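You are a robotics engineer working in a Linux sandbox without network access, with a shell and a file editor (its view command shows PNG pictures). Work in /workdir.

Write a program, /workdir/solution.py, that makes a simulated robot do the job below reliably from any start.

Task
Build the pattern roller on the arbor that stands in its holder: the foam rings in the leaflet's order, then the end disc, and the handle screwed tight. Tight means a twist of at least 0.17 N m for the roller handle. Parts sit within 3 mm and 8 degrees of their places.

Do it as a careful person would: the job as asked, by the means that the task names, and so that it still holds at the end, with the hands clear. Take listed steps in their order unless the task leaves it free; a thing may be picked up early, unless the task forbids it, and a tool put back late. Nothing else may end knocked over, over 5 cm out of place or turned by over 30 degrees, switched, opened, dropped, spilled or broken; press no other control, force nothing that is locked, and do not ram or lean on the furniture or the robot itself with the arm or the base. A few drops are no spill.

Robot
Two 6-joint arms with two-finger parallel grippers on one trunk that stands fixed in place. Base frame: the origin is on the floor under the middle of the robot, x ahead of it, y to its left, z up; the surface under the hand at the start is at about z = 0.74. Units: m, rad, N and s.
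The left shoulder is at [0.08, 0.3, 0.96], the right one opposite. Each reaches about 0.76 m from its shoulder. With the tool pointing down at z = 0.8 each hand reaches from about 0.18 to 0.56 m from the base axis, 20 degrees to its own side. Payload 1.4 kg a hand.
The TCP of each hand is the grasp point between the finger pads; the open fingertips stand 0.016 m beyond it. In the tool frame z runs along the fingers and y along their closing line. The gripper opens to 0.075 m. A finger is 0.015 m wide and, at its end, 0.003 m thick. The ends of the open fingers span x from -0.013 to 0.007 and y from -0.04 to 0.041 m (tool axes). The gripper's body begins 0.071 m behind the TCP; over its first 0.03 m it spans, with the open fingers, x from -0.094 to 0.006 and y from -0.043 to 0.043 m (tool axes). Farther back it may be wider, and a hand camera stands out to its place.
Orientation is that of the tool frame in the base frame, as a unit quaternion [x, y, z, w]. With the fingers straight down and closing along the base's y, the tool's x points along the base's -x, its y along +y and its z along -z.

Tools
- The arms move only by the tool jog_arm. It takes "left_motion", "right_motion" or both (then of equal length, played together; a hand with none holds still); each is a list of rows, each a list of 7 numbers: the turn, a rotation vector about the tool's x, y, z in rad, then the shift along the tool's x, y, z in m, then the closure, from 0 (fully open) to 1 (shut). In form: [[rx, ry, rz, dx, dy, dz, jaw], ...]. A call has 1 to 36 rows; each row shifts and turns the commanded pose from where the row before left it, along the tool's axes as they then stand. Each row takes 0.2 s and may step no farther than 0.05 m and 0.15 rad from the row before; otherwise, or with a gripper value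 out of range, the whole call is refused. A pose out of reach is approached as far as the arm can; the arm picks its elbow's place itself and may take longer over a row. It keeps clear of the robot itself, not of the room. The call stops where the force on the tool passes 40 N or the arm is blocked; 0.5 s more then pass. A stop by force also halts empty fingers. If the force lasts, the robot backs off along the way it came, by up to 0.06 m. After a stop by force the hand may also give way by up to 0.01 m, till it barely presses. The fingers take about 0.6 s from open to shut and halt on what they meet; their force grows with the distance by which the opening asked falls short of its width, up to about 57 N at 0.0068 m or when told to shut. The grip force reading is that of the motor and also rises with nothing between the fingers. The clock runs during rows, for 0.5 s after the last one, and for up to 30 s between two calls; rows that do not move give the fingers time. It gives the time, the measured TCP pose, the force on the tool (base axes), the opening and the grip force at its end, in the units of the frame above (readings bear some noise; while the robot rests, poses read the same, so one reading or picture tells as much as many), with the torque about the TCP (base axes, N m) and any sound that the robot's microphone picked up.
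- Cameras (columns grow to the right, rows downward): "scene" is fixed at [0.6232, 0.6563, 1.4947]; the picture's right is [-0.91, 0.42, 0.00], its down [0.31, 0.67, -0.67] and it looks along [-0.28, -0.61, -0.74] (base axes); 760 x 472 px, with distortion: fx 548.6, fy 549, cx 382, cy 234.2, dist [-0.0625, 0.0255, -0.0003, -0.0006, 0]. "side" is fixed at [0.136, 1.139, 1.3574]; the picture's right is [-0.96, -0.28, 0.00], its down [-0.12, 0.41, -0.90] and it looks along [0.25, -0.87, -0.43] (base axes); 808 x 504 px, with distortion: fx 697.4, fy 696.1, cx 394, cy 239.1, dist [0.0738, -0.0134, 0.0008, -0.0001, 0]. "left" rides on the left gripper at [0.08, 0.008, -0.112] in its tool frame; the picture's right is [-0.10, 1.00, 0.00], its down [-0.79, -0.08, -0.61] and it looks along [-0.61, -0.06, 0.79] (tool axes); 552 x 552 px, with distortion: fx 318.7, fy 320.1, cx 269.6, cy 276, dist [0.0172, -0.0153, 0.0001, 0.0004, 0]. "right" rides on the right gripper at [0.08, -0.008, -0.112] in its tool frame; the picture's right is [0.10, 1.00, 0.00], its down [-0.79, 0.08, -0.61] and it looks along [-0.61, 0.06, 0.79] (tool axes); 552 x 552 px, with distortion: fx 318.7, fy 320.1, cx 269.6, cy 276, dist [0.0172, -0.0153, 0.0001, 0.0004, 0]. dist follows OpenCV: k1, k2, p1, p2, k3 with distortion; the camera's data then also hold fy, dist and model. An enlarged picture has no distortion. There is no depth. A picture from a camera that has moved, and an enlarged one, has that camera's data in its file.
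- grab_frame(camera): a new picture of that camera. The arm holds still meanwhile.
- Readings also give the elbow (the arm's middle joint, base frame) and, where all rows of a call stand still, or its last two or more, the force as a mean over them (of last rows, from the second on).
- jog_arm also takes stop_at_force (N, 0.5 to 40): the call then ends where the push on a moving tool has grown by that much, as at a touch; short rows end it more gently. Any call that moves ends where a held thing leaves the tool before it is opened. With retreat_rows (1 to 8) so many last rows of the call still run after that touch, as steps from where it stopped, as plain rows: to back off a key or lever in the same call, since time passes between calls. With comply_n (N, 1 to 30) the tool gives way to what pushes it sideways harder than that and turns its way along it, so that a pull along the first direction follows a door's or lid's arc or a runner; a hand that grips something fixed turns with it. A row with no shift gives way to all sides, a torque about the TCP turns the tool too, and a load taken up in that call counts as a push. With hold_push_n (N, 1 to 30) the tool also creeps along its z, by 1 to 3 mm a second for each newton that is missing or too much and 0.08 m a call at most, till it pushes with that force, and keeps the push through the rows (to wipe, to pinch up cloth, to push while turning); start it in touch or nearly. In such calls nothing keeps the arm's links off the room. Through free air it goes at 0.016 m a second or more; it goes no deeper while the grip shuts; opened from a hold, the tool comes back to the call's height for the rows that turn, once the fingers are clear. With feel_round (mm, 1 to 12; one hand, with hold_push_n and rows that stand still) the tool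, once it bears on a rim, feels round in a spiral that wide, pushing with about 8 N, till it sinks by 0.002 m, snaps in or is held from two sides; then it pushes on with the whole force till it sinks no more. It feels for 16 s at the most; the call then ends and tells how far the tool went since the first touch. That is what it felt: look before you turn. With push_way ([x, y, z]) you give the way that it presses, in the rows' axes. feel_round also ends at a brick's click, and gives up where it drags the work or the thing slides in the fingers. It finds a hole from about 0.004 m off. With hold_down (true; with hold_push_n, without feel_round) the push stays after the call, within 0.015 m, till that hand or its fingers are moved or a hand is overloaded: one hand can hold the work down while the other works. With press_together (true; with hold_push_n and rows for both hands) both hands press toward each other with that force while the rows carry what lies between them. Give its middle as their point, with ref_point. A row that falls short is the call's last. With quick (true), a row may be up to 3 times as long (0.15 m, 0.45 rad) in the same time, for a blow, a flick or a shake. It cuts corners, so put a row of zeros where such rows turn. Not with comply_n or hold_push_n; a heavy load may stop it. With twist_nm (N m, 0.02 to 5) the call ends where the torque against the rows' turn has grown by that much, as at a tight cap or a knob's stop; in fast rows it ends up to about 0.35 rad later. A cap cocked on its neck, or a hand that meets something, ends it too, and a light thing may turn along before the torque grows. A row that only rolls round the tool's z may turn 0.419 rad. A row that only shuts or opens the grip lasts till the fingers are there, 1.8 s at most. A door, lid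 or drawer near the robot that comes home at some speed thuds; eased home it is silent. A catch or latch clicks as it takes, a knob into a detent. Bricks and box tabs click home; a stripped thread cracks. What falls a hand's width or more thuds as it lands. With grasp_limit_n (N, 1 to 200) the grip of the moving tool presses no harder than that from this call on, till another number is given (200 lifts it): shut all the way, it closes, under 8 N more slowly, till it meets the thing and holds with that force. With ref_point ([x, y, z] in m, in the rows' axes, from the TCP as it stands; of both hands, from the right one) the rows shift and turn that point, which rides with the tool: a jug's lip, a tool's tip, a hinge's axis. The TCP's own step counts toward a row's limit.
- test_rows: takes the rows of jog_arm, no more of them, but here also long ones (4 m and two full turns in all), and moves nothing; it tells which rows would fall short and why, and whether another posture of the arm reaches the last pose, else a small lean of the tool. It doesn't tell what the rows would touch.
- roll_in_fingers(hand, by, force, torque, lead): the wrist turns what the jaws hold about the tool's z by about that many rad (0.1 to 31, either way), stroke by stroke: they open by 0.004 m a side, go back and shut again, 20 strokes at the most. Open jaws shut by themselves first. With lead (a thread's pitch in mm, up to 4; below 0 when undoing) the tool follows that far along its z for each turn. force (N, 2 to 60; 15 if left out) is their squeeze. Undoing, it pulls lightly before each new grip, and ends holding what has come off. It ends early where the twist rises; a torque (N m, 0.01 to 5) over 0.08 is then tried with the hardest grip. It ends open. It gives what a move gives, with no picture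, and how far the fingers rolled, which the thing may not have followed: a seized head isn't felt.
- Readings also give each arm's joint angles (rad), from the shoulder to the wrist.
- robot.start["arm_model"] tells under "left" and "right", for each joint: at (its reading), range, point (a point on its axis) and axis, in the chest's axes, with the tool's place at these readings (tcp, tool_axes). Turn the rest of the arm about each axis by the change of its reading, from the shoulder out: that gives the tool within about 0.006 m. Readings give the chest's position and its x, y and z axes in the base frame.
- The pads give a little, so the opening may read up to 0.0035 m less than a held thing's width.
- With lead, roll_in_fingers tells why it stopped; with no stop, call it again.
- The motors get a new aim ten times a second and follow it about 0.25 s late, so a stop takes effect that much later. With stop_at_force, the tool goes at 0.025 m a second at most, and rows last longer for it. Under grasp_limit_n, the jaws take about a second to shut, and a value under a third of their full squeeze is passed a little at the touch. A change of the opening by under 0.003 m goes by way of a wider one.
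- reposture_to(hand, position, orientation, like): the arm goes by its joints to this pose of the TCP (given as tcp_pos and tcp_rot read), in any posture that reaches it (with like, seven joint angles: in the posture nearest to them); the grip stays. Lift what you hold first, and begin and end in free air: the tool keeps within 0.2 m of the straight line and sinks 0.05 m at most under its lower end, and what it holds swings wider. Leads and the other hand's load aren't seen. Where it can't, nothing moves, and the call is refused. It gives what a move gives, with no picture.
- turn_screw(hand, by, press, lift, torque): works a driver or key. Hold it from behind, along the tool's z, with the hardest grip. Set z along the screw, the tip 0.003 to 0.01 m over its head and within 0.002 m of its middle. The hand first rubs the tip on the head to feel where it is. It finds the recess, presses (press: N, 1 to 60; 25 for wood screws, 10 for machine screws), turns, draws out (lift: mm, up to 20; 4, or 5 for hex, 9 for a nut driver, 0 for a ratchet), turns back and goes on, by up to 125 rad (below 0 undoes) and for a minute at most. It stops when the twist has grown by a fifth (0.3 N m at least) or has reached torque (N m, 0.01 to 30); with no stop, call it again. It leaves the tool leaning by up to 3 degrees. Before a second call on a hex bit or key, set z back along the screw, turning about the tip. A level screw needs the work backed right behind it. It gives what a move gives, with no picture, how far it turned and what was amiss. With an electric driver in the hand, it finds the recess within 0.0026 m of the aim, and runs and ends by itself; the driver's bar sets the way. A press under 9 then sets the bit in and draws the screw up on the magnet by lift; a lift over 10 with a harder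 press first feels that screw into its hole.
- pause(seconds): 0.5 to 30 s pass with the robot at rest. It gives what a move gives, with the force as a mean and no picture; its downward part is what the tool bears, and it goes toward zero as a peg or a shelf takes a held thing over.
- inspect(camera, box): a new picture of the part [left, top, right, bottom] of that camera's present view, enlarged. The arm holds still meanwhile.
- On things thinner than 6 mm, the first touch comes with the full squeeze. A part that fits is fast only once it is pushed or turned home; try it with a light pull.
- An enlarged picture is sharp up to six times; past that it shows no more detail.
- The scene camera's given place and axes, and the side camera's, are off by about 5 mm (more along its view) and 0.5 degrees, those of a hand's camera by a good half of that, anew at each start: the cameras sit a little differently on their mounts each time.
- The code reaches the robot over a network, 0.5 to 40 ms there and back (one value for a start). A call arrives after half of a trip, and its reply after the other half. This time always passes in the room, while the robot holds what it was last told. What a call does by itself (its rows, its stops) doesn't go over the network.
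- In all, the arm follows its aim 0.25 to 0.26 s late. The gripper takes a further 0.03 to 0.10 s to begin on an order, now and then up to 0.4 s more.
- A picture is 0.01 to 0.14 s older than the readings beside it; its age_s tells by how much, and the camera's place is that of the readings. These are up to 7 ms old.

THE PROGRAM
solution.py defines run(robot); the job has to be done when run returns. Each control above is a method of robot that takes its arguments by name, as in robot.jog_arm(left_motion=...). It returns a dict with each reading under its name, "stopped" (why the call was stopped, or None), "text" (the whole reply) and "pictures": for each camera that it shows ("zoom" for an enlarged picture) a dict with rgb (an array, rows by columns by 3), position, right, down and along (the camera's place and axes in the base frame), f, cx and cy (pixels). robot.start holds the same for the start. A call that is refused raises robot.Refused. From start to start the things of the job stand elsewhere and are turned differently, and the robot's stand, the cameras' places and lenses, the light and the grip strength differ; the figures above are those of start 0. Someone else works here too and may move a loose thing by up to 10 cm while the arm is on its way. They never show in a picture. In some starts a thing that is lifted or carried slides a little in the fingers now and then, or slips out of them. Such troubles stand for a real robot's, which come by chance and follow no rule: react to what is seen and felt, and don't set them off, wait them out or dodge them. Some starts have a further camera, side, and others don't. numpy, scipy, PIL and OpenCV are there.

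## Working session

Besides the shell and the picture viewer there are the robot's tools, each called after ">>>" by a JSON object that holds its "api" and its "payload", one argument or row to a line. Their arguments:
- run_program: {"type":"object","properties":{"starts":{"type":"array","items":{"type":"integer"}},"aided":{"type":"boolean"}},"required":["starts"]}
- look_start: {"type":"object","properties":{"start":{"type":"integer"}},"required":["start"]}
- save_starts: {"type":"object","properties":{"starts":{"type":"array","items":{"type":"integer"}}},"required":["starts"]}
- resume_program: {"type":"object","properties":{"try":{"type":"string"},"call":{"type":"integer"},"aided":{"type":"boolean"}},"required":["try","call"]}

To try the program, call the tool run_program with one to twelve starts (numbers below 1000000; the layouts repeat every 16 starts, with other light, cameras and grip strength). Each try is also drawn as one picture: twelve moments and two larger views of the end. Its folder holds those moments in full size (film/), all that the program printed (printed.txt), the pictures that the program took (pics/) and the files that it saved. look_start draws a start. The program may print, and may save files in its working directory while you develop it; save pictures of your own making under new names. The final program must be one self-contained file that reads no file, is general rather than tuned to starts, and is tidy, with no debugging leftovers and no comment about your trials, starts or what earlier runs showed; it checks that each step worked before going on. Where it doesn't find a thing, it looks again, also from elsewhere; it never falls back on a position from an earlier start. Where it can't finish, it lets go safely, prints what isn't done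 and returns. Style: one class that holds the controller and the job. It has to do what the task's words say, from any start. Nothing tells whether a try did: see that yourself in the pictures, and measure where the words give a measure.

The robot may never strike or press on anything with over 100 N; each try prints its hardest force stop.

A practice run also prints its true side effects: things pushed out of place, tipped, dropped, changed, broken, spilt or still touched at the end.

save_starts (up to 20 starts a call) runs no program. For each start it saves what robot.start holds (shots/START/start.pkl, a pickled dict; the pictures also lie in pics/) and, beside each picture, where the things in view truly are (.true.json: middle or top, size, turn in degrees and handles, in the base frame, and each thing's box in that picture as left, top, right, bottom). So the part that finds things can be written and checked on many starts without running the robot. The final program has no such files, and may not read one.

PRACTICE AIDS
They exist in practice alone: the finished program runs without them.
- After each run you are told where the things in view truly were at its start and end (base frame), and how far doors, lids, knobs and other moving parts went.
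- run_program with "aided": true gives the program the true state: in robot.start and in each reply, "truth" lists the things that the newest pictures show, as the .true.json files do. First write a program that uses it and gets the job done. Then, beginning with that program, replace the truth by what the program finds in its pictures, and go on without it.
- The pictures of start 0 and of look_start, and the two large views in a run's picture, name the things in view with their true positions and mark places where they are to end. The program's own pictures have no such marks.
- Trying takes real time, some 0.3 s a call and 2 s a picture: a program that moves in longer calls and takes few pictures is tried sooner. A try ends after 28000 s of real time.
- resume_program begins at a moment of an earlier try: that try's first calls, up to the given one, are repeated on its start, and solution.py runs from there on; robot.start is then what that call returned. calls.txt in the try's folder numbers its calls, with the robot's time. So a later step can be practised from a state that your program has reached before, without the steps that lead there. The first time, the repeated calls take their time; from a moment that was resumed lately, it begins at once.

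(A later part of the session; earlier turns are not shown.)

```bash
cd /workdir && cat src/c_see.py src/d_move.py
```

```text
    # ----- seeing -----

    @staticmethod
    def lens(picture):
        axes = np.array([picture["right"], picture["down"], picture["along"]], float).T
        return Record(pose=frame(picture["position"], Rotation.from_matrix(axes).as_matrix()), f=picture["f"],
                      centre=np.array([picture["cx"], picture["cy"]]) - 0.5,
                      size=np.array(picture["rgb"].shape[1::-1]))

    @staticmethod
    def project(lens, points):
        return lens.f * points[..., :2] / np.maximum(points[..., 2:], 0.005) + lens.centre

    def develop(self, camera, picture):
        """A view: the picture without distortion, with its camera's data."""
        view = self.lens(picture)
        view.camera, view.rgb, view.cache = camera, np.ascontiguousarray(picture["rgb"]), {}
        if picture.get("dist") is not None:
            ideal = np.array([[view.f, 0, view.centre[0]], [0, view.f, view.centre[1]], [0, 0, 1]])
            real = ideal + np.diag([0, picture["fy"] - view.f, 0])
            maps = cv2.initUndistortRectifyMap(real, np.array(picture["dist"], float), None, ideal,
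                                               view.size.tolist(), cv2.CV_32FC1)
            view.rgb = cv2.remap(view.rgb, *maps, cv2.INTER_CUBIC, borderMode=cv2.BORDER_REPLICATE)
        return view

    def look(self, camera, points=None, margin=0.03):
        """A new view, enlarged round the points if any are given."""
        lens = self.lenses[camera]
        if points is not None:
            local = carry(inv(self.eye(camera)), np.atleast_2d(points))
            pixels, reach = self.project(lens, local), margin * lens.f / np.maximum(local[:, 2:], 0.05)
            low, high = (pixels - reach).min(0), (pixels + reach).max(0)
            size = lens.size * max(1 / 6, *((high - low) / lens.size))
            if size[0] < 0.9 * lens.size[0]:
                low = np.clip((low + high - size) / 2, 0, lens.size - size)
                reply = self.robot.inspect(camera=camera, box=[int(round(v)) for v in np.r_[low, low + size]])
                return self.develop(camera, reply["pictures"]["zoom"])
        return self.develop(camera, self.robot.grab_frame(camera=camera)["pictures"][camera])

    @staticmethod
    def colour(view, kind):
        """How much each pixel looks like this kind of thing, from 0 to 1."""
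        if "hsv" not in view.cache:
            smooth = cv2.GaussianBlur(view.rgb.astype(np.float32), (0, 0), 1.2)
            small = cv2.resize(view.rgb, None, fx=0.125, fy=0.125, interpolation=cv2.INTER_AREA)
            around = cv2.resize(cv2.medianBlur(small, 25).astype(np.float32), view.size.tolist())
            view.cache["hsv"] = cv2.cvtColor(smooth / 255, cv2.COLOR_RGB2HSV)
            view.cache["contrast"] = np.log((smooth + 4) / (around + 4))
        if kind not in view.cache:
            hue, saturation, value = cv2.split(view.cache["hsv"])
            red, green, blue = cv2.split(view.cache["contrast"])
            if kind in HUES:
                middle, width, least = HUES[kind]
                tests = [(width - abs(wrap(hue - middle, 360))) / 5, (saturation - least) / 0.08, (value - 0.05) / 0.04]
            elif kind == "holder":
                tests = [(-green - 0.35) / 0.3, (red - green - 0.03) / 0.08, (28 - abs(wrap(hue - 12, 360))) / 5]
            else:
                tests = [(red - blue - 0.06) / 0.1, (red - green - 0.01) / 0.04, (15 - abs(hue - 29)) / 4, (green + 1.3) / 0.3]
            view.cache[kind] = np.clip(np.min(tests, 0), 0, 1)
        return view.cache[kind]

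    @staticmethod
    def slopes(view, level):
        """The colour gradients of the view, shrunk 2 ** level times, and the least that counts as an edge."""
        if level not in view.cache:
            image = np.sqrt(view.rgb.astype(np.float32) + 10)
            for _ in range(level):
                image = cv2.pyrDown(image)
            image = cv2.GaussianBlur(image, (0, 0), 0.3 if level else 0.7)
            across, down = cv2.Scharr(image, -1, 1, 0) / 32, cv2.Scharr(image, -1, 0, 1) / 32
            grain = np.median(np.sqrt((across[::3, ::3] ** 2 + down[::3, ::3] ** 2).sum(2)))
            view.cache[level] = across, down, float(np.clip(2 * grain, 0.04, 0.14))
        return view.cache[level]

    @staticmethod
    def edge_strength(across, down, normal_x, normal_y):
        along_normal = norm(across * normal_x + down * normal_y, axis=-1)
        return np.maximum(along_normal - 1.5 * norm(down * normal_x - across * normal_y, axis=-1), 0), along_normal

    def edge_maps(self, view, level):
        """For twelve directions, how near each pixel is to an edge of that direction."""
        if ("edges", level) not in view.cache:
            across, down, least = self.slopes(view, level)
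            maps = []
            for angle in np.arange(12, dtype=np.float32) * np.float32(np.pi / 12):
                strength = self.edge_strength(across, down, np.cos(angle), np.sin(angle))[0]
                maps.append(cv2.GaussianBlur(strength / (strength + 2 * least), (0, 0), 0.7))
            view.cache["edges", level] = np.pad(maps, ((0, 0), (1, 1), (1, 1)))
        return view.cache["edges", level]

    def screens(self, camera, name):
        """All else that may hide a thing from the camera, in the camera's frame."""
        back = inv(self.eye(camera))
        solids = [(back @ self.pose(other), self.things[other].shape, -0.0005) for other in self.known() if other != name]
        balls = np.vstack([np.c_[carry(back, self.body(hand, arm.q)), arm.body[:, 4]] for hand, arm in self.arms.items()])
        return solids, balls[norm(balls[:, :3], axis=1) > balls[:, 3] + 0.01]

    @staticmethod
    def hidden(points, solids, balls):
        """Which points, given in the camera's frame, lie behind one of the solids or balls."""
        def crossed(middles, radii):
            along = np.clip(unit(points) @ middles.T, 0, norm(points, axis=1, keepdims=True))
            return (middles ** 2).sum(1) - 2 * along * (unit(points) @ middles.T) + along ** 2 < radii ** 2

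        result = crossed(balls[:, :3], balls[:, 3]).any(1)
        if solids:
            bounds = np.vstack([np.c_[carry(pose, model.balls[:, :3]), model.balls[:, 3]] for pose, model, _ in solids])
            pieces = [(pose, planes, shrink) for pose, model, shrink in solids for planes in model.planes]
            for pose, planes, shrink in itertools.compress(pieces, crossed(bounds[:, :3], bounds[:, 3]).any(0)):
                normals = planes[:, :3] @ pose[:3, :3].T
                at_camera, rise = planes[:, 3] + shrink - normals @ pose[:3, 3], points @ normals.T
                share = -at_camera / np.where(abs(rise) < 1e-12, 1e-12, rise)
                result |= np.where(rise < 0, share, 0).max(1) < np.minimum(np.where(rise < 0, 1, share).min(1), 1)
        return result

    def outline(self, view, model, pose, screens, count):
        """Samples of a model's visible edges: pixels, normals, and pixel motion per change of the pose."""
        sight = -pose[:3, 3] @ pose[:3, :3] - model.edges[:, :3]
        face_a, face_b = model.edges[:, 6:9], model.edges[:, 9:]
        front_a, front_b = (face_a * sight).sum(1) > 0, (face_b * sight).sum(1) > 0
        rows = model.edges[(front_a ^ front_b) | (front_a & ((face_a * face_b).sum(1) < 0.8))]
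        points = carry(pose, rows[:, :3])
        pixels = self.project(view, points)
        chosen = np.flatnonzero(((pixels > 3) & (pixels < view.size - 4)).all(1))
        chosen = chosen[~self.hidden(points[chosen], screens[0] + [(pose, model, 0.0001)], screens[1])]
        share = len(chosen) / max(len(rows), 1)
        chosen = chosen[np.linspace(0, len(chosen) - 1, min(count, len(chosen))).astype(int)]
        points, pixels = points[chosen], pixels[chosen]
        by_shift = view.f / points[:, 2, None, None] * (np.eye(2, 3) - points[:, :2, None] / points[:, 2, None, None] * UP)
        motion = np.concatenate([np.cross((points - pose[:3, 3])[:, None], by_shift), by_shift], 2)
        along = unit((by_shift @ (rows[chosen, 3:6] @ pose[:3, :3].T)[..., None])[..., 0])
        return Record(pixels=pixels, normals=along[:, ::-1] * [1, -1], motion=motion, share=share)

    def core_pixels(self, view, model, pose, screens):
        points = carry(pose, model.core)
        pixels = self.project(view, points)
        return pixels[((pixels > 0) & (pixels < view.size - 1)).all(1) & ~self.hidden(points, *screens)]

    def edges_near(self, view, line, level, reach):
        """The offsets along each sample's normal at which edges lie, and how clear they are."""
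        across, down, least = self.slopes(view, level)
        steps = np.arange(-reach - 1, reach + 2)
        grid = (line.pixels[:, None] / 2 ** level + steps[:, None] * line.normals[:, None]).astype(np.float32)
        strength, size = self.edge_strength(*(cv2.remap(image, grid, None, cv2.INTER_CUBIC) for image in (across, down)),
                                            line.normals[:, None, :1], line.normals[:, None, 1:])
        before, here, after, strength = size[:, :-2], size[:, 1:-1], size[:, 2:], strength[:, 1:-1]
        offsets = steps[1:-1] + np.clip(0.5 * (after - before) / np.maximum(2 * here - before - after, 1e-9), -0.5, 0.5)
        clear = ((here > before) & (here >= after)) * strength ** 2 / (strength ** 2 + least ** 2)
        return offsets, clear * np.sqrt(here / (here.max(1, keepdims=True) + 1e-9))

    def guesses(self, view, thing, pose, spread, screens, level):
        """The few poses within the spread at which the outline matches the picture best."""
        scale, maps = 2 ** level, self.edge_maps(view, level)
        line = self.outline(view, thing.shape, pose, screens, 100)
        drift = line.motion.mean(0)
        roam = drift @ spread @ drift.T + 0.25 * scale ** 2 * np.eye(2)
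        by_pixel = spread @ drift.T @ inv(roam)
        values, vectors = np.linalg.eigh(spread - by_pixel @ drift @ spread)
        root = vectors * np.sqrt(np.maximum(values, 0))
        warp = np.einsum("ni,nij->nj", line.normals, line.motion) @ root / np.sqrt(len(line.pixels)) / scale
        _, sizes, ways = np.linalg.svd(warp, full_matrices=False)
        counts = np.minimum((2.4 * sizes[:3]).astype(int), (5, 2, 1))
        reach = np.minimum(3.5 * np.sqrt(np.diag(roam)) / scale, 60).astype(int)
        steps = np.mgrid[-reach[0]:reach[0] + 1, -reach[1]:reach[1] + 1].reshape(2, -1).T
        odd = ((steps @ inv(roam)) * steps).sum(1) * scale ** 2
        found = []
        for mix in itertools.product(*(np.arange(-n, n + 1) * 2.5 / (n + 0.5) for n in counts)):
            trial = nudge(pose, root @ ways[:3].T @ mix)
            line = self.outline(view, thing.shape, trial, screens, 100)
            if len(line.pixels) < 12:
                continue
            bins = np.round(np.arctan2(line.normals[:, 1], line.normals[:, 0]) * 12 / np.pi).astype(int) % 12
            at = np.clip(np.round(line.pixels / scale).astype(int) + 1 + steps[:, None], 0, np.array(maps.shape[:0:-1]) - 1)
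            score = maps[bins, at[..., 1], at[..., 0]].mean(1) - 0.003 * (odd + np.dot(mix, mix))
            core = self.core_pixels(view, thing.shape, trial, screens)
            if len(core):
                at = np.clip(core.astype(int) + scale * steps[:, None], 0, view.size - 1)
                score += (0.2 if thing.kind in HUES else 0.05) * self.colour(view, thing.kind)[at[..., 1], at[..., 0]].mean(1)
            for _ in range(2):
                best = score.argmax()
                found.append((score[best], nudge(trial, by_pixel @ steps[best] * scale)))
                score[norm(steps - steps[best], axis=1) < 2.5] = -1
        found.sort(key=lambda item: -item[0])
        return [trial for score, trial in found[:4] if score > found[0][0] - 0.08]

    def refine(self, view, thing, pose, expected, spread, screens, top):
        """Pulls the outline onto the picture's edges, from coarse to fine."""
        trust = inv(spread)
        for level in [top, *range(top, -1, -1), 0]:
            line = self.outline(view, thing.shape, pose, screens, 260)
            if len(line.pixels) < 12:
                return None
            offsets, clear = self.edges_near(view, line, level, 3)
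            slope = np.einsum("ni,nij->nj", line.normals, line.motion) / 2 ** level
            density = min(1.0, 0.0005 * view.f / pose[2, 3] / 2 ** level) * 2.0
            away, change, rows = difference(pose, expected), np.zeros(6), np.arange(len(slope))
            for width in (2.0, 1.4, 1.0, 0.8, 0.8):
                match = clear * np.exp(-0.5 * ((offsets - (slope @ change)[:, None]) / width) ** 2)
                best = match.argmax(1)
                weighted = slope.T * match[rows, best] * density
                weight, pull = weighted @ slope, weighted @ offsets[rows, best]
                change = solve(weight + trust, pull - trust @ away)
            pose = nudge(pose, change)
        core = self.core_pixels(view, thing.shape, pose, screens).astype(int)
        return Record(pose=pose, weight=weight, pull=pull - weight @ change, match=match.max(1).mean(),
                      odd=(away + change) @ trust @ (away + change), share=line.share,
                      colour=self.colour(view, thing.kind)[core[:, 1], core[:, 0]].mean() if len(core) else 1.0)

    def fit(self, view, name):
        """The best match of a thing near where it is expected, or None if too little of it is in view."""
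        thing = self.things[name]
        pose, slope = self.linearise(lambda x: inv(self.eye(view.camera, x)) @ self.pose(name, x))
        spread = 1.5 * slope @ self.cov @ slope.T + np.diag([0.002] * 3 + [0.0004] * 3) ** 2
        screens = self.screens(view.camera, name)
        if pose[2, 3] < 0.02 or len(self.outline(view, thing.shape, pose, screens, 100).pixels) < 25:
            return None
        distance = norm(carry(pose, thing.shape.balls[:, :3]), axis=1).min()
        level = int(np.clip(round(np.log2(0.0008 * view.f / distance)), 0, 3))
        fits = [self.refine(view, thing, guess, pose, spread, screens, level)
                for guess in [pose] + self.guesses(view, thing, pose, spread, screens, level)]
        return max(filter(None, fits), key=lambda fit: fit.match - 0.004 * fit.odd, default=None)

    def convincing(self, name, fit):
        colour = fit.colour if name in self.rings else 1
        return fit.match > 0.4 + 0.5 * max(0.7 - colour, 0) and fit.odd < 40 and colour > 0.1

    def accept(self, view, name, fit):
        floor = np.diag([0.001] * 3 + [0.0001] * 3) ** 2
        soften = inv(np.eye(6) + fit.weight @ floor)
        self.correct(lambda x: inv(self.eye(view.camera, x)) @ self.pose(name, x), fit.pose,
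                     soften @ fit.weight, soften @ fit.pull)

    def observe(self, view, name, slips=()):
        """Updates the filter from a view. True: seen; False: not where it should be; None: out of sight.

        slips: spreads by which the thing may have moved unnoticed; one counts if it explains the view clearly better.
< truncated lines 237-303 >
...rame(reply[hand + "_tcp_pos"], Rotation.from_quat(reply[hand + "_tcp_rot"]).as_matrix())
            weighted = slope.T * [0.1, 0.1, 0.1, 8, 8, 8]
            q = q + solve(weighted @ slope + np.eye(6), weighted @ difference(told, tool))
            moved = np.maximum(abs(q - arm.q) - 0.001, 0)
            kept, slot = np.exp(-moved / SLACK_TRAVEL - norm(moved)), self.slots[hand + " slack"]
            self.x[slot] *= kept
            self.cov[slot] *= kept[:, None]
            self.cov[:, slot] *= kept
            self.loosen(hand + " slack", SLACK * np.sqrt(1 - kept ** 2))
            arm.q, arm.width = q, reply[hand + "_gripper_width"]
            self.things[hand + " fingers"].shape = finger_shape(round(arm.width, 3))

    def send(self, hand, aims, jaw=None, **options):
        """Commands the tool through the poses of these joint angles. Gives the reason for a stop, or None."""
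        arm = self.arms[hand]
        arm.jaw = arm.jaw if jaw is None else jaw
        aims = self.subdivide(hand, [arm.aim, *aims], 0.047, 0.14)
        for first in range(0, len(aims), 36):
            poses = self.forward(hand, np.vstack([arm.aim, aims[first:first + 36]]))[0]
            rows = np.c_[difference(inv(poses[:-1]) @ poses[1:], np.eye(4)), np.full(len(poses) - 1, arm.jaw)]
            self.read(self.robot.jog_arm(**{hand + "_motion": rows.tolist()}, **options))
            arm.aim = aims[first:first + 36][-1]
            if self.reply["stopped"]:
                arm.aim = arm.q
                return self.reply["stopped"]
        return None

    def burden(self, hand, q):
        """The factor on each joint's friction: the shoulder's grows with the reach."""
        return np.where(np.arange(6) == 1, 0.25 + 1.75 * abs(self.forward(hand, q)[1][5, 1]), 1)

    def lead(self, hand, path):
        """Aims for a path: each joint is led by as much as its friction holds it back. The last aim slackens."""
        arm = self.arms[hand]
        way, last, aims = np.zeros(6), arm.q, []
        for q in path:
            moving, drag = abs(q - last) > 0.001, arm.drag * self.burden(hand, q)
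            way, last = np.where(moving, np.sign(q - last), way), np.where(moving, q, last)
            aims.append(last + drag.mean(0) + way * (drag[0] - drag[1]) / 2)
        return np.clip(aims + [last + drag.mean(0)], *arm.limits.T)

    def subdivide(self, hand, corners, shift, angle):
        """The path through these joint angles in steps no longer than given, without its first point."""
        path = []
        for start, end in zip(corners[:-1], corners[1:]):
            poses = self.forward(hand, np.linspace(start, end, 9))[0]
            steps = difference(poses[1:], poses[:-1])
            count = 8 * max(norm(steps[:, 3:], axis=1).max() / shift, norm(steps[:, :3], axis=1).max() / angle)
            path += list(np.linspace(start, end, int(max(count, abs(end - start).max() / angle / 1.5)) + 2)[1:])

    def travel(self, hand, corners, jaw=None, step=0.035, free=True):
        """Moves along joint angles, eases to rest and slackens. In free air it notes how far each joint trails."""
        arm = self.arms[hand]
        path = self.subdivide(hand, [arm.q, *corners], step, 0.11)
        before = np.vstack([arm.q, path])[-2]
        ease = [0.45, 0.72, 0.88, 0.96, 1, 1, 1] if abs(path[-1] - before).max() > 0.03 else [0.6, 1, 1, 1]
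        path = np.vstack([path[:-1], before + np.outer(ease, path[-1] - before)])
        aims = self.lead(hand, path)
        stop = self.send(hand, aims, jaw)
        if stop:
            raise RuntimeError(f"the {hand} arm was stopped: {stop}")
        driven = free & (np.sign(DRAG) * (path[-1] - before) > 0.0015)
        stuck = abs(arm.q - before) < 0.001
        trail = DRAG * np.clip((aims[-2] - arm.q) / self.burden(hand, arm.q) / DRAG, 0.1, 2.5)
        arm.drag += driven * np.where(stuck, 0.6, 0.3) * np.clip(trail - arm.drag, -0.008, 0.008)

    def misfit(self, hand, pose, play):
        """How far the held part, or else the tool, is from where the tool's pose would put it, in units of the play.

        play: the turn, the level shift and the rise that may remain. Also gives the change per joint angle.
        """
        arm = self.arms[hand]
        part, tool = self.pose(arm.held or hand), self.tool(hand)
        slope = self.forward(hand, arm.q)[1]
        slope[3:] += np.cross(slope[:3].T, part[:3, 3] - tool[:3, 3]).T
        scale = np.repeat(play, (3, 2, 1))
        return difference(pose @ inv(tool) @ part, part) / scale, slope / scale[:, None]

    def inch(self, hand, pose, play):
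        """One small move toward a pose. Each joint that moves stops a little off, so few are moved."""
        error, slope = self.misfit(hand, pose, play)
        choices = np.array(list(itertools.product((0, 1), repeat=6)))[1:]
        slopes = slope * choices[:, None]
        back = np.swapaxes(slopes, 1, 2)
        steps = solve(back @ slopes + 50 * np.eye(6), back @ error[:, None])[..., 0]
        left = 3 * norm(error - steps @ slope.T, axis=1) ** 2 + choices @ (SCATTER * norm(slope, axis=0)) ** 2
        self.travel(hand, [self.arms[hand].q + steps[left.argmin()]], step=0.006)

    def straight(self, hand, pose, step=0.02, free=True):
        """Moves the tool to a pose on a straight line."""
        start = self.tool(hand)
        change = difference(pose, start)
        shares = np.linspace(0, 1, int(max(norm(change[3:]) / 0.015, norm(change[:3]) / 0.1)) + 2)[1:]
        q, reached = self.joints_for(hand, nudge(start, np.outer(shares, change)), self.arms[hand].q)
        if not reached[-1]:
            raise RuntimeError(f"a pose is out of the {hand} arm's reach")
        self.travel(hand, q, step=step, free=free)

    def settle(self, hand, pose, play):
        """Brings the tool to a nearby pose and works off what friction leaves over."""
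        def distance():
            return norm(difference(pose, self.tool(hand)) * [0.1, 0.1, 0.1, 1, 1, 1])

        if distance() > 0.008:
            self.straight(hand, pose)
        for count in range(8):
            if norm(self.misfit(hand, pose, play)[0]) < 1:
                break
            if count > 1 and distance() > 0.011:
                raise RuntimeError(f"something is in the {hand} hand's way")
            self.inch(hand, pose, play)

    def rise(self, hand, height):
        """Lifts the tool, as straight up as the arm can."""
        poses = shifted(self.tool(hand), np.outer(np.linspace(0, height, int(height / 0.02) + 2)[1:], UP))
        self.travel(hand, self.joints_for(hand, poses, self.arms[hand].q)[0], step=0.025)

    def dipped(self, hand, q, depth):
        """The joint angles after sinking by the shoulder alone, which is straight down at the arbor's top."""
        return q - np.eye(6)[1] * depth / self.forward(hand, q)[1][5, 1]

    def grip(self, hand, width, rows=3, **options):
        return self.send(hand, np.tile(self.arms[hand].aim, (rows, 1)), closure(width), **options)

    # ----- planning -----

    def joints_for(self, hand, poses, seed=None):
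        """The joint readings that put the tool truly at the poses, and whether they do."""
        arm = self.arms[hand]
        low, high = np.maximum(arm.limits[:, 0] + 0.04, STRETCH), arm.limits[:, 1] - 0.04
        q = np.broadcast_to([0, 0.6, 1.4, 0.7, 1.57, 0] if seed is None else seed, poses.shape[:-2] + (6,)).copy()
        if seed is None:
            wrist = poses[..., :3, 3] - 0.18 * poses[..., :3, 2] - arm.points[0]
            q[..., 0] = np.arctan2(wrist[..., 1], wrist[..., 0]) * arm.axes[0, 2]
        scale = np.array([0.2, 0.2, 0.2, 1, 1, 1])
        for _ in range(22):
            error = difference(poses, self.tool(hand, q)) * scale
            if abs(error).max() < 2e-5:
                break
            slope = self.forward(hand, q)[1] * scale[:, None]
            back = np.swapaxes(slope, -1, -2)
            step = solve(back @ slope + 2e-5 * np.eye(6), back @ error[..., None])[..., 0]
            q = np.clip(q + step / np.maximum(1, abs(step).max(-1, keepdims=True) / 0.4), low, high)
        return q, abs(error).max(-1) < 2e-4

    def strain(self, hand, q):
        """Grows as a joint nears its end or the arm its full stretch."""
        low, high = self.arms[hand].limits.T
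        room = np.minimum(q - np.maximum(low, STRETCH), high - q)
        return (np.maximum(1 - room / [0.2, 0.2, 0.45, 0.2, 0.3, 0.2], 0) ** 2).sum(-1)

    def posts(self, skip):
        """The known things as upright cylinders: x, y, radius and the height of the top."""
        posts = [[0, 0, 0, 0]]
        for name in self.known():
            thing, pose = self.things[name], self.pose(name)
            if name not in skip and thing.parent not in HANDS:
                for radius, top in POSTS.get(thing.kind, POSTS["ring"]):
                    lean = radius * norm(pose[:2, 2])
                    posts += [[*point[:2], radius, point[2] + lean]
                              for point in carry(pose, np.outer([1] if lean < 0.002 else [0, 0.5, 1], top * UP))]
        return np.array(posts)

    def clearance(self, hand, q, width=None, skip=()):
        """For sets of joint readings: the least gap to what is known, and to table not seen bare."""
        arm, other = self.arms[hand], HANDS[hand == "left"]
        fingers = FINGER_BALLS + [0, (arm.width if width is None else width) / 2, 0, 0]
        carried = np.r_[fingers, fingers * [1, -1, 1, 1]]
        if arm.held:
            radius, top = POSTS.get(self.things[arm.held].kind, POSTS["ring"])[0]
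            rim = carry(self.relative(arm.held, hand), lathe(12, (radius - 0.004, 0.004), (radius - 0.004, top - 0.004)))
            carried = np.r_[carried, np.c_[rim, np.full(len(rim), 0.004)]]
        balls = np.concatenate([self.body(hand, q), carry(self.tool(hand, q), carried[:, :3])], -2)
        radii = np.r_[arm.body[:, 4], carried[:, 3]]
        x, y, z = np.moveaxis(balls, -1, 0)
        gap = norm(np.maximum(abs(balls - PLATFORM[0]) - PLATFORM[1], 0), axis=-1)
        gap[..., :2] = 1
        gap = np.minimum(gap, z - TABLE + 0.1 * ("table" in skip) * (np.arange(len(radii)) >= len(arm.body)))
        for post_x, post_y, radius, top in self.posts(skip):
            beside, above = np.hypot(x - post_x, y - post_y) - radius, z - top
            gap = np.minimum(gap, np.hypot(np.maximum(beside, 0), np.maximum(above, 0)) + np.minimum(np.maximum(beside, above), 0))
        if other not in skip:
            for middle, radius in zip(self.body(other, self.arms[other].q)[::3], self.arms[other].body[::3, 4]):
                gap = np.minimum(gap, norm(balls - middle, axis=-1) - radius - 0.03)
            gap = np.minimum(gap, norm(balls - self.tool(other)[:3, 3], axis=-1) - 0.06)
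        cells = np.clip(((balls - GRID[0, 0])[..., :2] / CELL).astype(int), 0, np.array(self.room.shape) - 1)
        unknown = np.hypot(self.room[cells[..., 0], cells[..., 1]], np.maximum(z - TABLE - CLUTTER_HEIGHT, 0))
        return (gap - radii).min(-1), (unknown - radii).min(-1)

    def route(self, hand, goal, width=None):
        """Joint angles to pass on a clear way to the goal."""
        arm = self.arms[hand]
        ends = np.array([arm.q, goal])
        at_ends = np.array(self.clearance(hand, ends, width))

        def shortfall(corners):
            path = self.subdivide(hand, [arm.q, *corners], 0.012, 0.08)
            from_ends = norm(path[:, None] - ends, axis=-1)
            wanted = np.minimum((at_ends[:, None] - 0.003 + 0.04 * from_ends).min(-1), [[0.035], [0.02]])
            return np.maximum(wanted - self.clearance(hand, path, width), 0).max(1) @ [1, 0.15]

        def raised(q, by):
            return np.clip(q + by * np.array([0, -0.6, 0.3, 0.1, 0, 0]), arm.limits[:, 0] + 0.05, arm.limits[:, 1] - 0.05)

        ways = [[goal]] + [[raised(q, by) for q, by in zip(ends, lifts) if by] + [goal]
                           for lifts in sorted(itertools.product((0, 0.3, 0.7, 1.2, 1.8), repeat=2), key=sum)[1:]]
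        ways += [[raised(q + self.random.normal(size=6) * [0.3, 0.1, 0.05, 0.3, 0.3, 0.3], self.random.uniform(0.5, 1.6))
                  for q in ends] + [goal] for _ in range(40)]
        misses = []
        for way in ways:
            misses.append(shortfall(way))
            if misses[-1] == 0:
                break
        if min(misses) > 0.012:
            raise RuntimeError(f"the {hand} arm has no clear way")
        return ways[int(np.argmin(misses))]

    def go(self, hand, goal, width=None):
        self.travel(hand, self.route(hand, goal, width), None if width is None else closure(width))

    def bearing(self, hand, point):
        """The direction from the arm's foot to a point."""
        away = point - self.arms[hand].points[0]
        return np.arctan2(away[..., 1], away[..., 0])

    def park(self, hand):
        """Folds the arm high and to its own side, where it hides least from the scene camera."""
        arm = self.arms[hand]
        if arm.rest is None:
            outward = np.sign(arm.points[0, 1]) * arm.axes[0, 2]
            choices = [np.array([outward * swing, lean, 1.75 - lean, 1.0, 1.57, 0])
                       for swing in (0.7, 0.3, 1.1, 1.5) for lean in (-0.2, -0.6)]
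            middle = self.pose("holder")[:3, 3] if "holder" in self.known() else np.array([0.45, 0, TABLE])
            area = GRID[::8, ::8].reshape(-1, 3)
            back = inv(self.eye("scene"))
            area = carry(back, area[(norm(area - middle, axis=1) < 0.33) & (area[:, 0] > 0.2)])
            arm.rest = min(choices, key=lambda q: self.hidden(
                area, [], np.c_[carry(back, self.body(hand, q)), arm.body[:, 4] + 0.03]).sum())
        if abs(arm.rest - arm.q).max() > 0.1:
            self.go(hand, arm.rest)

    def vantage(self, hand, target, distance, swing=0.0, slant=0.95):
        """Takes the hand's camera to where it sees the target, from about this far, this side and this high."""
        arm = self.arms[hand]
        wishes = np.array(list(itertools.product((0.8, 1, 1.25, 1.6), (-0.6, -0.3, 0, 0.3, 0.6), (-0.4, -0.2, 0, 0.2, 0.4))))
        heading, slants = self.bearing(hand, target) + swing + wishes[:, 1], slant + wishes[:, 2]
        sight = np.c_[np.cos(heading) * np.cos(slants), np.sin(heading) * np.cos(slants), -np.sin(slants)]
        rotations = attitude(heading, 1.28 - slants)
        q, reached = self.joints_for(hand, frame(target - distance * wishes[:, :1] * sight - rotations @ arm.mount[:3, 3], rotations))
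        usable = reached & (np.minimum(*self.clearance(hand, q)) > 0.04)
        if "holder" not in self.known():
            usable &= self.tool(hand, q)[:, 2, 3] > TABLE + STUD_TOP + 0.07
        cost = ((wishes - [1, 0, 0]) ** 2).sum(1) + 0.3 * self.strain(hand, q)
        if usable.any():
            self.go(hand, q[np.where(usable, cost, np.inf).argmin()])
        return usable.any()
```

```bash
cd /workdir && sed -n 232,294p src/c_see.py; sed -n 1,12p src/d_move.py; cat src/e_survey.py src/f_job.py
```

```text
    def observe(self, view, name, slips=()):
        """Updates the filter from a view. True: seen; False: not where it should be; None: out of sight.

        slips: spreads by which the thing may have moved unnoticed; one counts if it explains the view clearly better.
        """
        fit, cov = self.fit(view, name), self.cov
        for slip in slips:
            if not fit or fit.match < 0.85 or fit.odd > 20:
                self.cov = self.cov.copy()
                self.loosen(name, slip)
                other = self.fit(view, name)
                if other and other.match > max(0.5, fit.match + 0.08 - 0.004 * fit.odd if fit else 0):
                    fit, cov = other, self.cov
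        self.cov = cov
        if fit and self.convincing(name, fit):
            self.accept(view, name, fit)
            return True
        return False if fit and fit.share > 0.6 else None

    def from_above(self, view, image, height):
        """An image of the view laid on a level plane, cell by cell of the table's grid."""
        points = carry(inv(self.eye(view.camera)), (GRID + height * UP).reshape(-1, 3))
        pixels = self.project(view, points).reshape(GRID.shape[:2] + (2,))
        return cv2.remap(image, np.clip(pixels, -9, 9999).astype(np.float32), None, cv2.INTER_LINEAR)

    def blobs(self, view, kind, count):
        """The places on the table that show most of this kind's colour."""
        height, size = {"holder": (0.015, 0.025), "handle": (0.03, 0.01), "disc": (0.007, 0.012)}.get(kind, (0.012, 0.014))
        plan = self.from_above(view, self.colour(view, kind), height)
        score = cv2.GaussianBlur(plan, (0, 0), size / CELL) - cv2.GaussianBlur(plan, (0, 0), 2.2 * size / CELL)
        peaks = (score == cv2.dilate(score, np.ones((9, 9)))) & (score > 0.1)
        return GRID[peaks][np.argsort(-score[peaks])][:count]

    def match(self, view, name, poses, spread):
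        """Tries a lost thing at each of the poses and keeps the one that the view shows best, if any."""
        found = []
        for pose in poses:
            self.assume(name, None, pose, spread)
            fit = self.fit(view, name)
            if fit and fit.share > 0.5 and fit.match > (0.5 if name in self.rings else 0.55) and fit.colour > 0.5:
                found.append((fit.match, pose, fit))
        if not found:
            self.assume(name, None, None)
            return False
        _, pose, fit = max(found, key=lambda item: item[0])
        self.assume(name, None, pose, np.multiply(spread, [1, 1, 5, 10, 10, 1]))
        fit.pull = np.zeros(6)
        self.accept(view, name, fit)
        return True

    def search(self, view, name):
        """Looks for a thing anywhere on the table."""
        kind = self.things[name].kind
        self.assume(name, None, None)
        taken = [self.pose(other)[:3, 3] for other in self.known() if self.things[other].parent is None]
        reach = 0.01 if kind == "holder" else 0.005
        yaws = {"holder": np.arange(6) / 6, "disc": [0], "handle": [0, 1 / 6]}.get(kind, np.arange(3) / 6)
        places = [place for place in self.blobs(view, kind, 40) if all(norm(place - other) > 0.025 for other in taken)
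                  and (kind == "holder" or norm(place - self.pose("holder")[:3, 3]) < 0.5)]
        return self.match(view, name, [upright(place, yaw * np.pi) for place in places[:8] for yaw in yaws],
                          [0.001, 0.001, 0.001 if kind == "disc" else 0.15, reach, reach, 0.0003])

    # ----- moving -----

    def read(self, reply):
        """Takes in the readings of a reply. The joint angles are sharpened by the tool's place."""
        self.reply = reply
        for hand, arm in self.arms.items():
            q = np.array(reply[hand + "_joint angles"])[JOINTS]
            tool, slope = self.forward(hand, q)
            told = frame(reply[hand + "_tcp_pos"], Rotation.from_quat(reply[hand + "_tcp_rot"]).as_matrix())
            weighted = slope.T * [0.1, 0.1, 0.1, 8, 8, 8]
            q = q + solve(weighted @ slope + np.eye(6), weighted @ difference(told, tool))
            moved = np.maximum(abs(q - arm.q) - 0.001, 0)
    # ----- finding the parts -----

    def loose(self):
        return [name for name in self.parts if self.things[name].parent is None]

    def missing(self):
        return [name for name in ["holder"] + self.parts if self.things[name].pose is None]

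    def chart(self, view):
        """Notes where the view shows bare table, and how far each cell is from any that may be cluttered."""
        plan = self.from_above(view, cv2.GaussianBlur(view.rgb.astype(np.float32), (0, 0), 1.5) + 4, 0)
        red, green, blue = cv2.split(np.log(np.maximum(plan, 1)))
        tones = np.dstack([red - blue, red - green, green])
        near = (norm(GRID - self.pose("holder")[:3, 3], axis=-1) < 0.2) & (green > 1.5)
        if near.sum() > 2000:
            steep = np.hypot(*np.gradient(green)) > 0.07
            bare = (abs(tones - np.median(tones[near], 0)) < [0.1, 0.05, 0.75]).all(-1) & ~steep
            self.bare |= cv2.morphologyEx(bare.astype(np.uint8), cv2.MORPH_OPEN, np.ones((3, 3)))
        for x, y, radius, _ in self.posts(()):
            self.bare |= np.hypot(GRID[..., 0] - x, GRID[..., 1] - y) < radius + 0.02
        self.room = CELL * cv2.distanceTransform(cv2.morphologyEx(self.bare, cv2.MORPH_CLOSE, np.ones((7, 7))), cv2.DIST_L2, 5)

    def scan(self, view):
        """Checks the known things in a view and looks in it for those that are lost."""
        if "holder" in self.missing():
            if not self.search(view, "holder"):
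                return
            self.assume("arbor", "holder", np.eye(4), ARBOR_PLAY)
        if view.camera in HANDS and not self.arms[view.camera].held:
            self.observe(view, view.camera + " fingers")
        seen = {name: self.observe(view, name) for name in ["holder"] + self.loose() if name in self.known()}
        if any(seen.values()):
            for name in self.loose():
                if seen.get(name) is False and not self.observe(view, name):
                    self.assume(name, None, None)
            for name in self.missing():
                self.search(view, name)
            self.chart(view)

    def overview(self, camera="scene"):
        """Scans the parts with a fixed camera."""
        if "holder" in self.missing():
            for side in (0.1, -0.3, 0.4, -0.55):
                if "holder" in self.missing():
                    self.scan(self.look(camera, [0.5, side, TABLE], 0.2))
        elif self.missing():
            for corner in carry(self.pose("holder"), lathe(4, (0.15, 0))):
                if self.missing():
                    self.scan(self.look(camera, [corner, self.pose("holder")[:3, 3] * 0.5 + corner * 0.5], 0.15))
        else:
            self.scan(self.look(camera, [self.pose(name)[:3, 3] for name in ["holder"] + self.loose()], 0.06))

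    def hunt(self, wanted):
        """Looks from one place after another until the wanted things are found."""
        def done():
            return not set(wanted) & set(self.missing())

        for camera in self.fixed_cameras:
            if not done():
                for hand in HANDS:
                    self.park(hand)
                self.overview(camera)
        for spot in np.r_[[[0, 0, 0]], lathe(6, (0.18, 0)), lathe(8, (0.33, 0))]:
            if done():
                break
            spot = spot + (self.pose("holder")[:3, 3] if "holder" in self.known() else [0.5, 0, TABLE])
            hand = HANDS[int(spot[1] < 0)]
            self.park(HANDS[hand == "left"])
            if self.vantage(hand, spot, 0.3):
                self.scan(self.look(hand))
        return done()

    def survey(self):
        """Finds all parts, and learns the errors of both arms from their cameras' views of them."""
        pictures = self.robot.start["pictures"]
        for camera in self.fixed_cameras + list(HANDS):
            self.scan(self.develop(camera, pictures[camera]))
        if not self.hunt(["holder"]):
            raise RuntimeError("the arbor in its holder was not found")
        for hand in HANDS:
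            self.park(HANDS[hand == "left"])
            for distance, swing, slant in ((0.42, 0.0, 0.9), (0.33, -0.6, 0.8), (0.33, 0.6, 0.65)):
                if self.vantage(hand, self.pose("holder")[:3, 3] + 0.06 * UP, distance, swing, slant):
                    view = self.look(hand)
                    self.scan(view)
                    self.observe(view, "arbor")
        for hand in HANDS:
            self.park(hand)
        self.hunt(self.parts)


    # ----- picking up -----

    def grasp_poses(self, name, headings, tilts):
        """Tool poses that hold an upright part between the fingertips."""
        rotations = attitude(headings, tilts)
        outward = np.stack([np.cos(headings), np.sin(headings), 0 * headings], -1)
        corner = (self.pose(name)[:3, 3] + GRIP_HEIGHT.get(name, 0.003) * UP
                  - np.asarray(0.006 * (1 - tilts))[..., None] * outward)
        return frame(corner - rotations @ FINGER_CORNER, rotations)

    def costs(self, hand, poses, width, skip, least=0.003):
        """Joint readings for the poses, and how awkward each is once the other arm is out of the way."""
        q, reached = self.joints_for(hand, poses)
        cost = np.full(len(q), np.inf)
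        if reached.any():
            gap, unknown = self.clearance(hand, q[reached], width, (*skip, *HANDS))
            cost[reached] = (np.where(gap < least, np.inf, 3 * np.maximum(1 - gap / 0.025, 0) ** 2)
                             + 3 * np.clip(1 - unknown / 0.015, 0, 2) + 2 * self.strain(hand, q[reached]))
        return q, cost

    def main_hand(self):
        return min(HANDS, key=lambda hand: norm(self.pose("holder")[:3, 3] - self.arms[hand].points[0]))

    def plan_pick(self, name):
        """The best hand, heading and tilt to take a part with: straight onto the arbor, or to a better place first."""
        swings, tilts = sweep(range(-100, 101, 5))
        part, arbor, plans = self.pose(name), self.pose("arbor"), []
        for hand in sorted(HANDS, key=lambda hand: hand != self.main_hand()):
            headings = self.bearing(hand, part[:3, 3]) + swings
            if name == "handle":
                headings = headings - wrap(headings - yaw_of(part) - np.pi / 2, np.pi / 3)
            grasps = self.grasp_poses(name, headings, tilts)
            taking = np.maximum(*(self.costs(hand, shifted(grasps, lift * UP), OPENING.get(name, 0.068), (name, "table"))[1]
                                  for lift in (0, HOVER))) + 0.15 * swings ** 2 + 2 * (tilts - 0.45) ** 2
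            ends = self.bearing(hand, arbor[:3, 3]) + swings
            over = shifted(self.grasp_poses(name, ends, tilts), arbor[:3, 3] - part[:3, 3] + (STUD_TOP + 0.025) * UP)
            giving = self.costs(hand, over, 0.05, self.stack + ["arbor"])[1].reshape(-1, len(TILTS))
            room = 6 if name == "handle" else 2
            giving = worst(giving, room, room).ravel() + 0.3 * swings ** 2 + 10 * np.maximum(tilts - 0.5, 0) ** 2
            if not plans:
                detour = giving.min() + DETOUR * (1 + self.things[name].moves)
            fitting = tilts[:, None] == tilts
            if name in self.rings:
                fitting &= abs(wrap(ends - yaw_of(arbor) - headings[:, None] + yaw_of(part), np.pi / 2)) < 0.045
            elif name == "handle" and plans:
                fitting[:] = False
            for direct, total in ((True, taking + np.where(fitting, giving, np.inf).min(1)), (False, taking + detour)):
                i = total.argmin()
                plans.append(Record(cost=total[i], name=name, hand=hand, heading=headings[i], tilt=tilts[i], direct=direct))
        return min(plans, key=lambda plan: plan.cost)

    def close_up(self, camera, name):
        return self.look(camera, carry(self.pose(name), self.things[name].shape.core), 0.02)

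    def watch(self, camera, name):
        """Updates a part's pose from a close view, and tells whether it was seen."""
        return self.observe(self.close_up(camera, name), name)

    def check_hold(self, hand, view):
        """Finds the held part in the view, also where it has slid in the fingers."""
        arm = self.arms[hand]
        self.loosen(arm.held, CREEP)
        if arm.width < 0.006 or not self.observe(view, arm.held, (5 * CREEP, 12 * CREEP)):
            raise RuntimeError(f"the {arm.held} is not seen in the {hand} hand")

    def pick(self, plan):
        """Takes a part from the table. False if it is not where it was, or something has come in the way."""
        name, hand, arm = plan.name, plan.hand, self.arms[plan.hand]

        def grasp(lift):
            return shifted(self.grasp_poses(name, plan.heading, plan.tilt), lift * UP)

        self.park(HANDS[hand == "left"])
        planned = self.pose(name)
        self.go(hand, self.joints_for(hand, grasp(HOVER))[0], OPENING.get(name, 0.068))
        self.scan(self.look(hand))
        if name in self.missing() or (abs(difference(self.pose(name), planned)[2:]) > [0.15, 0.02, 0.02, 0.02]).any():
            return False
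        if np.isinf(self.costs(hand, grasp(0)[None], None, (name, "table"), 0)[1][0]):
            return False
        self.straight(hand, grasp(0.02))
        if not self.watch(hand, name):
            self.assume(name, None, None)
            self.rise(hand, HOVER)
            return False
        self.settle(hand, grasp(0), (0.05, 0.0022, 0.0016))
        self.grip(hand, 0, 2, grasp_limit_n=GENTLE if name in self.rings else FIRM)
        self.loosen(name, [0.02, 0.02, 0.06, 0.002, 0.002, 0.001])
        self.hand_over(name, hand)
        arm.held = name
        self.rise(hand, HOVER)
        self.check_hold(hand, self.close_up(hand, name))
        return True

    def let_go(self, hand, parent):
        arm = self.arms[hand]
        self.hand_over(arm.held, parent)
        self.grip(hand, OPENING.get(arm.held, 0.068))
        arm.held = None

    def set_down(self, hand):
        """Puts the held part on a free spot that the arm nearest to the arbor reaches well."""
        name = self.arms[hand].held
        spots, room = GRID[::6, ::6].reshape(-1, 3), self.room[::6, ::6].ravel()
        for x, y, radius, top in self.posts(()):
            room = np.minimum(room, np.hypot(spots[:, 0] - x, spots[:, 1] - y) - radius - 0.3 * max(top - TABLE - 0.02, 0))
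        cost = 8 * np.maximum(1 - room / 0.09, 0) ** 2 + 100 * (room < 0.04)
        cost += 100 * (norm(spots - self.pose("holder")[:3, 3], axis=1) > 0.26)
        for user in (hand, self.main_hand()):
            cost += 30 * (norm((spots - self.arms[user].points[0])[:, :2], axis=1) - 0.4) ** 2
        best = np.repeat(np.argsort(cost)[:25], 24)
        poses = upright(spots[best], np.arange(len(best)) * np.pi / 12) @ self.relative(hand, name)
        q, above = self.costs(hand, shifted(poses, HOVER * UP), None, ("table",))
        cost = cost[best] + above + self.costs(hand, poses, OPENING.get(name, 0.068), ("table",))[1] + 0.3 * q[:, 5] ** 2
        if cost.min() > 100:
            raise RuntimeError(f"there is no room to set the {name} down")
        self.go(hand, q[cost.argmin()])
        self.scan(self.look(hand))
        self.settle(hand, shifted(poses[cost.argmin()], 0.008 * UP), (0.04, 0.006, 0.003))
        self.straight(hand, shifted(self.tool(hand), (TABLE - 0.002 - self.pose(name)[2, 3]) * UP), 0.004, False)
        self.let_go(hand, None)
        pose = self.pose(name)
        self.assume(name, None, upright([*pose[:2, 3], TABLE], yaw_of(pose)), [0.001, 0.001, 0.08, 0.004, 0.004, 0.0003])
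        self.things[name].moves += 1
        self.rise(hand, HOVER + 0.02)
        if not self.watch(hand, name):
            self.assume(name, None, None)

    def fetch(self, kind):
        """Gets a part of this kind into a hand so that it can go onto the arbor, and tells which hand."""
        for _ in range(8):
            names = [name for name in self.loose() if self.things[name].kind == kind]
            if set(names) <= set(self.missing()) and not self.hunt(names[:1]):
                raise RuntimeError(f"the {names[0]} was not found")
            plan = min((self.plan_pick(name) for name in names if name in self.known()), key=lambda plan: plan.cost)
            if np.isinf(plan.cost):
                raise RuntimeError(f"the {plan.name} is out of reach")
            if self.pick(plan):
                if plan.direct:
                    return plan.hand
                self.set_down(plan.hand)
        raise RuntimeError(f"no {kind} part could be taken")
```

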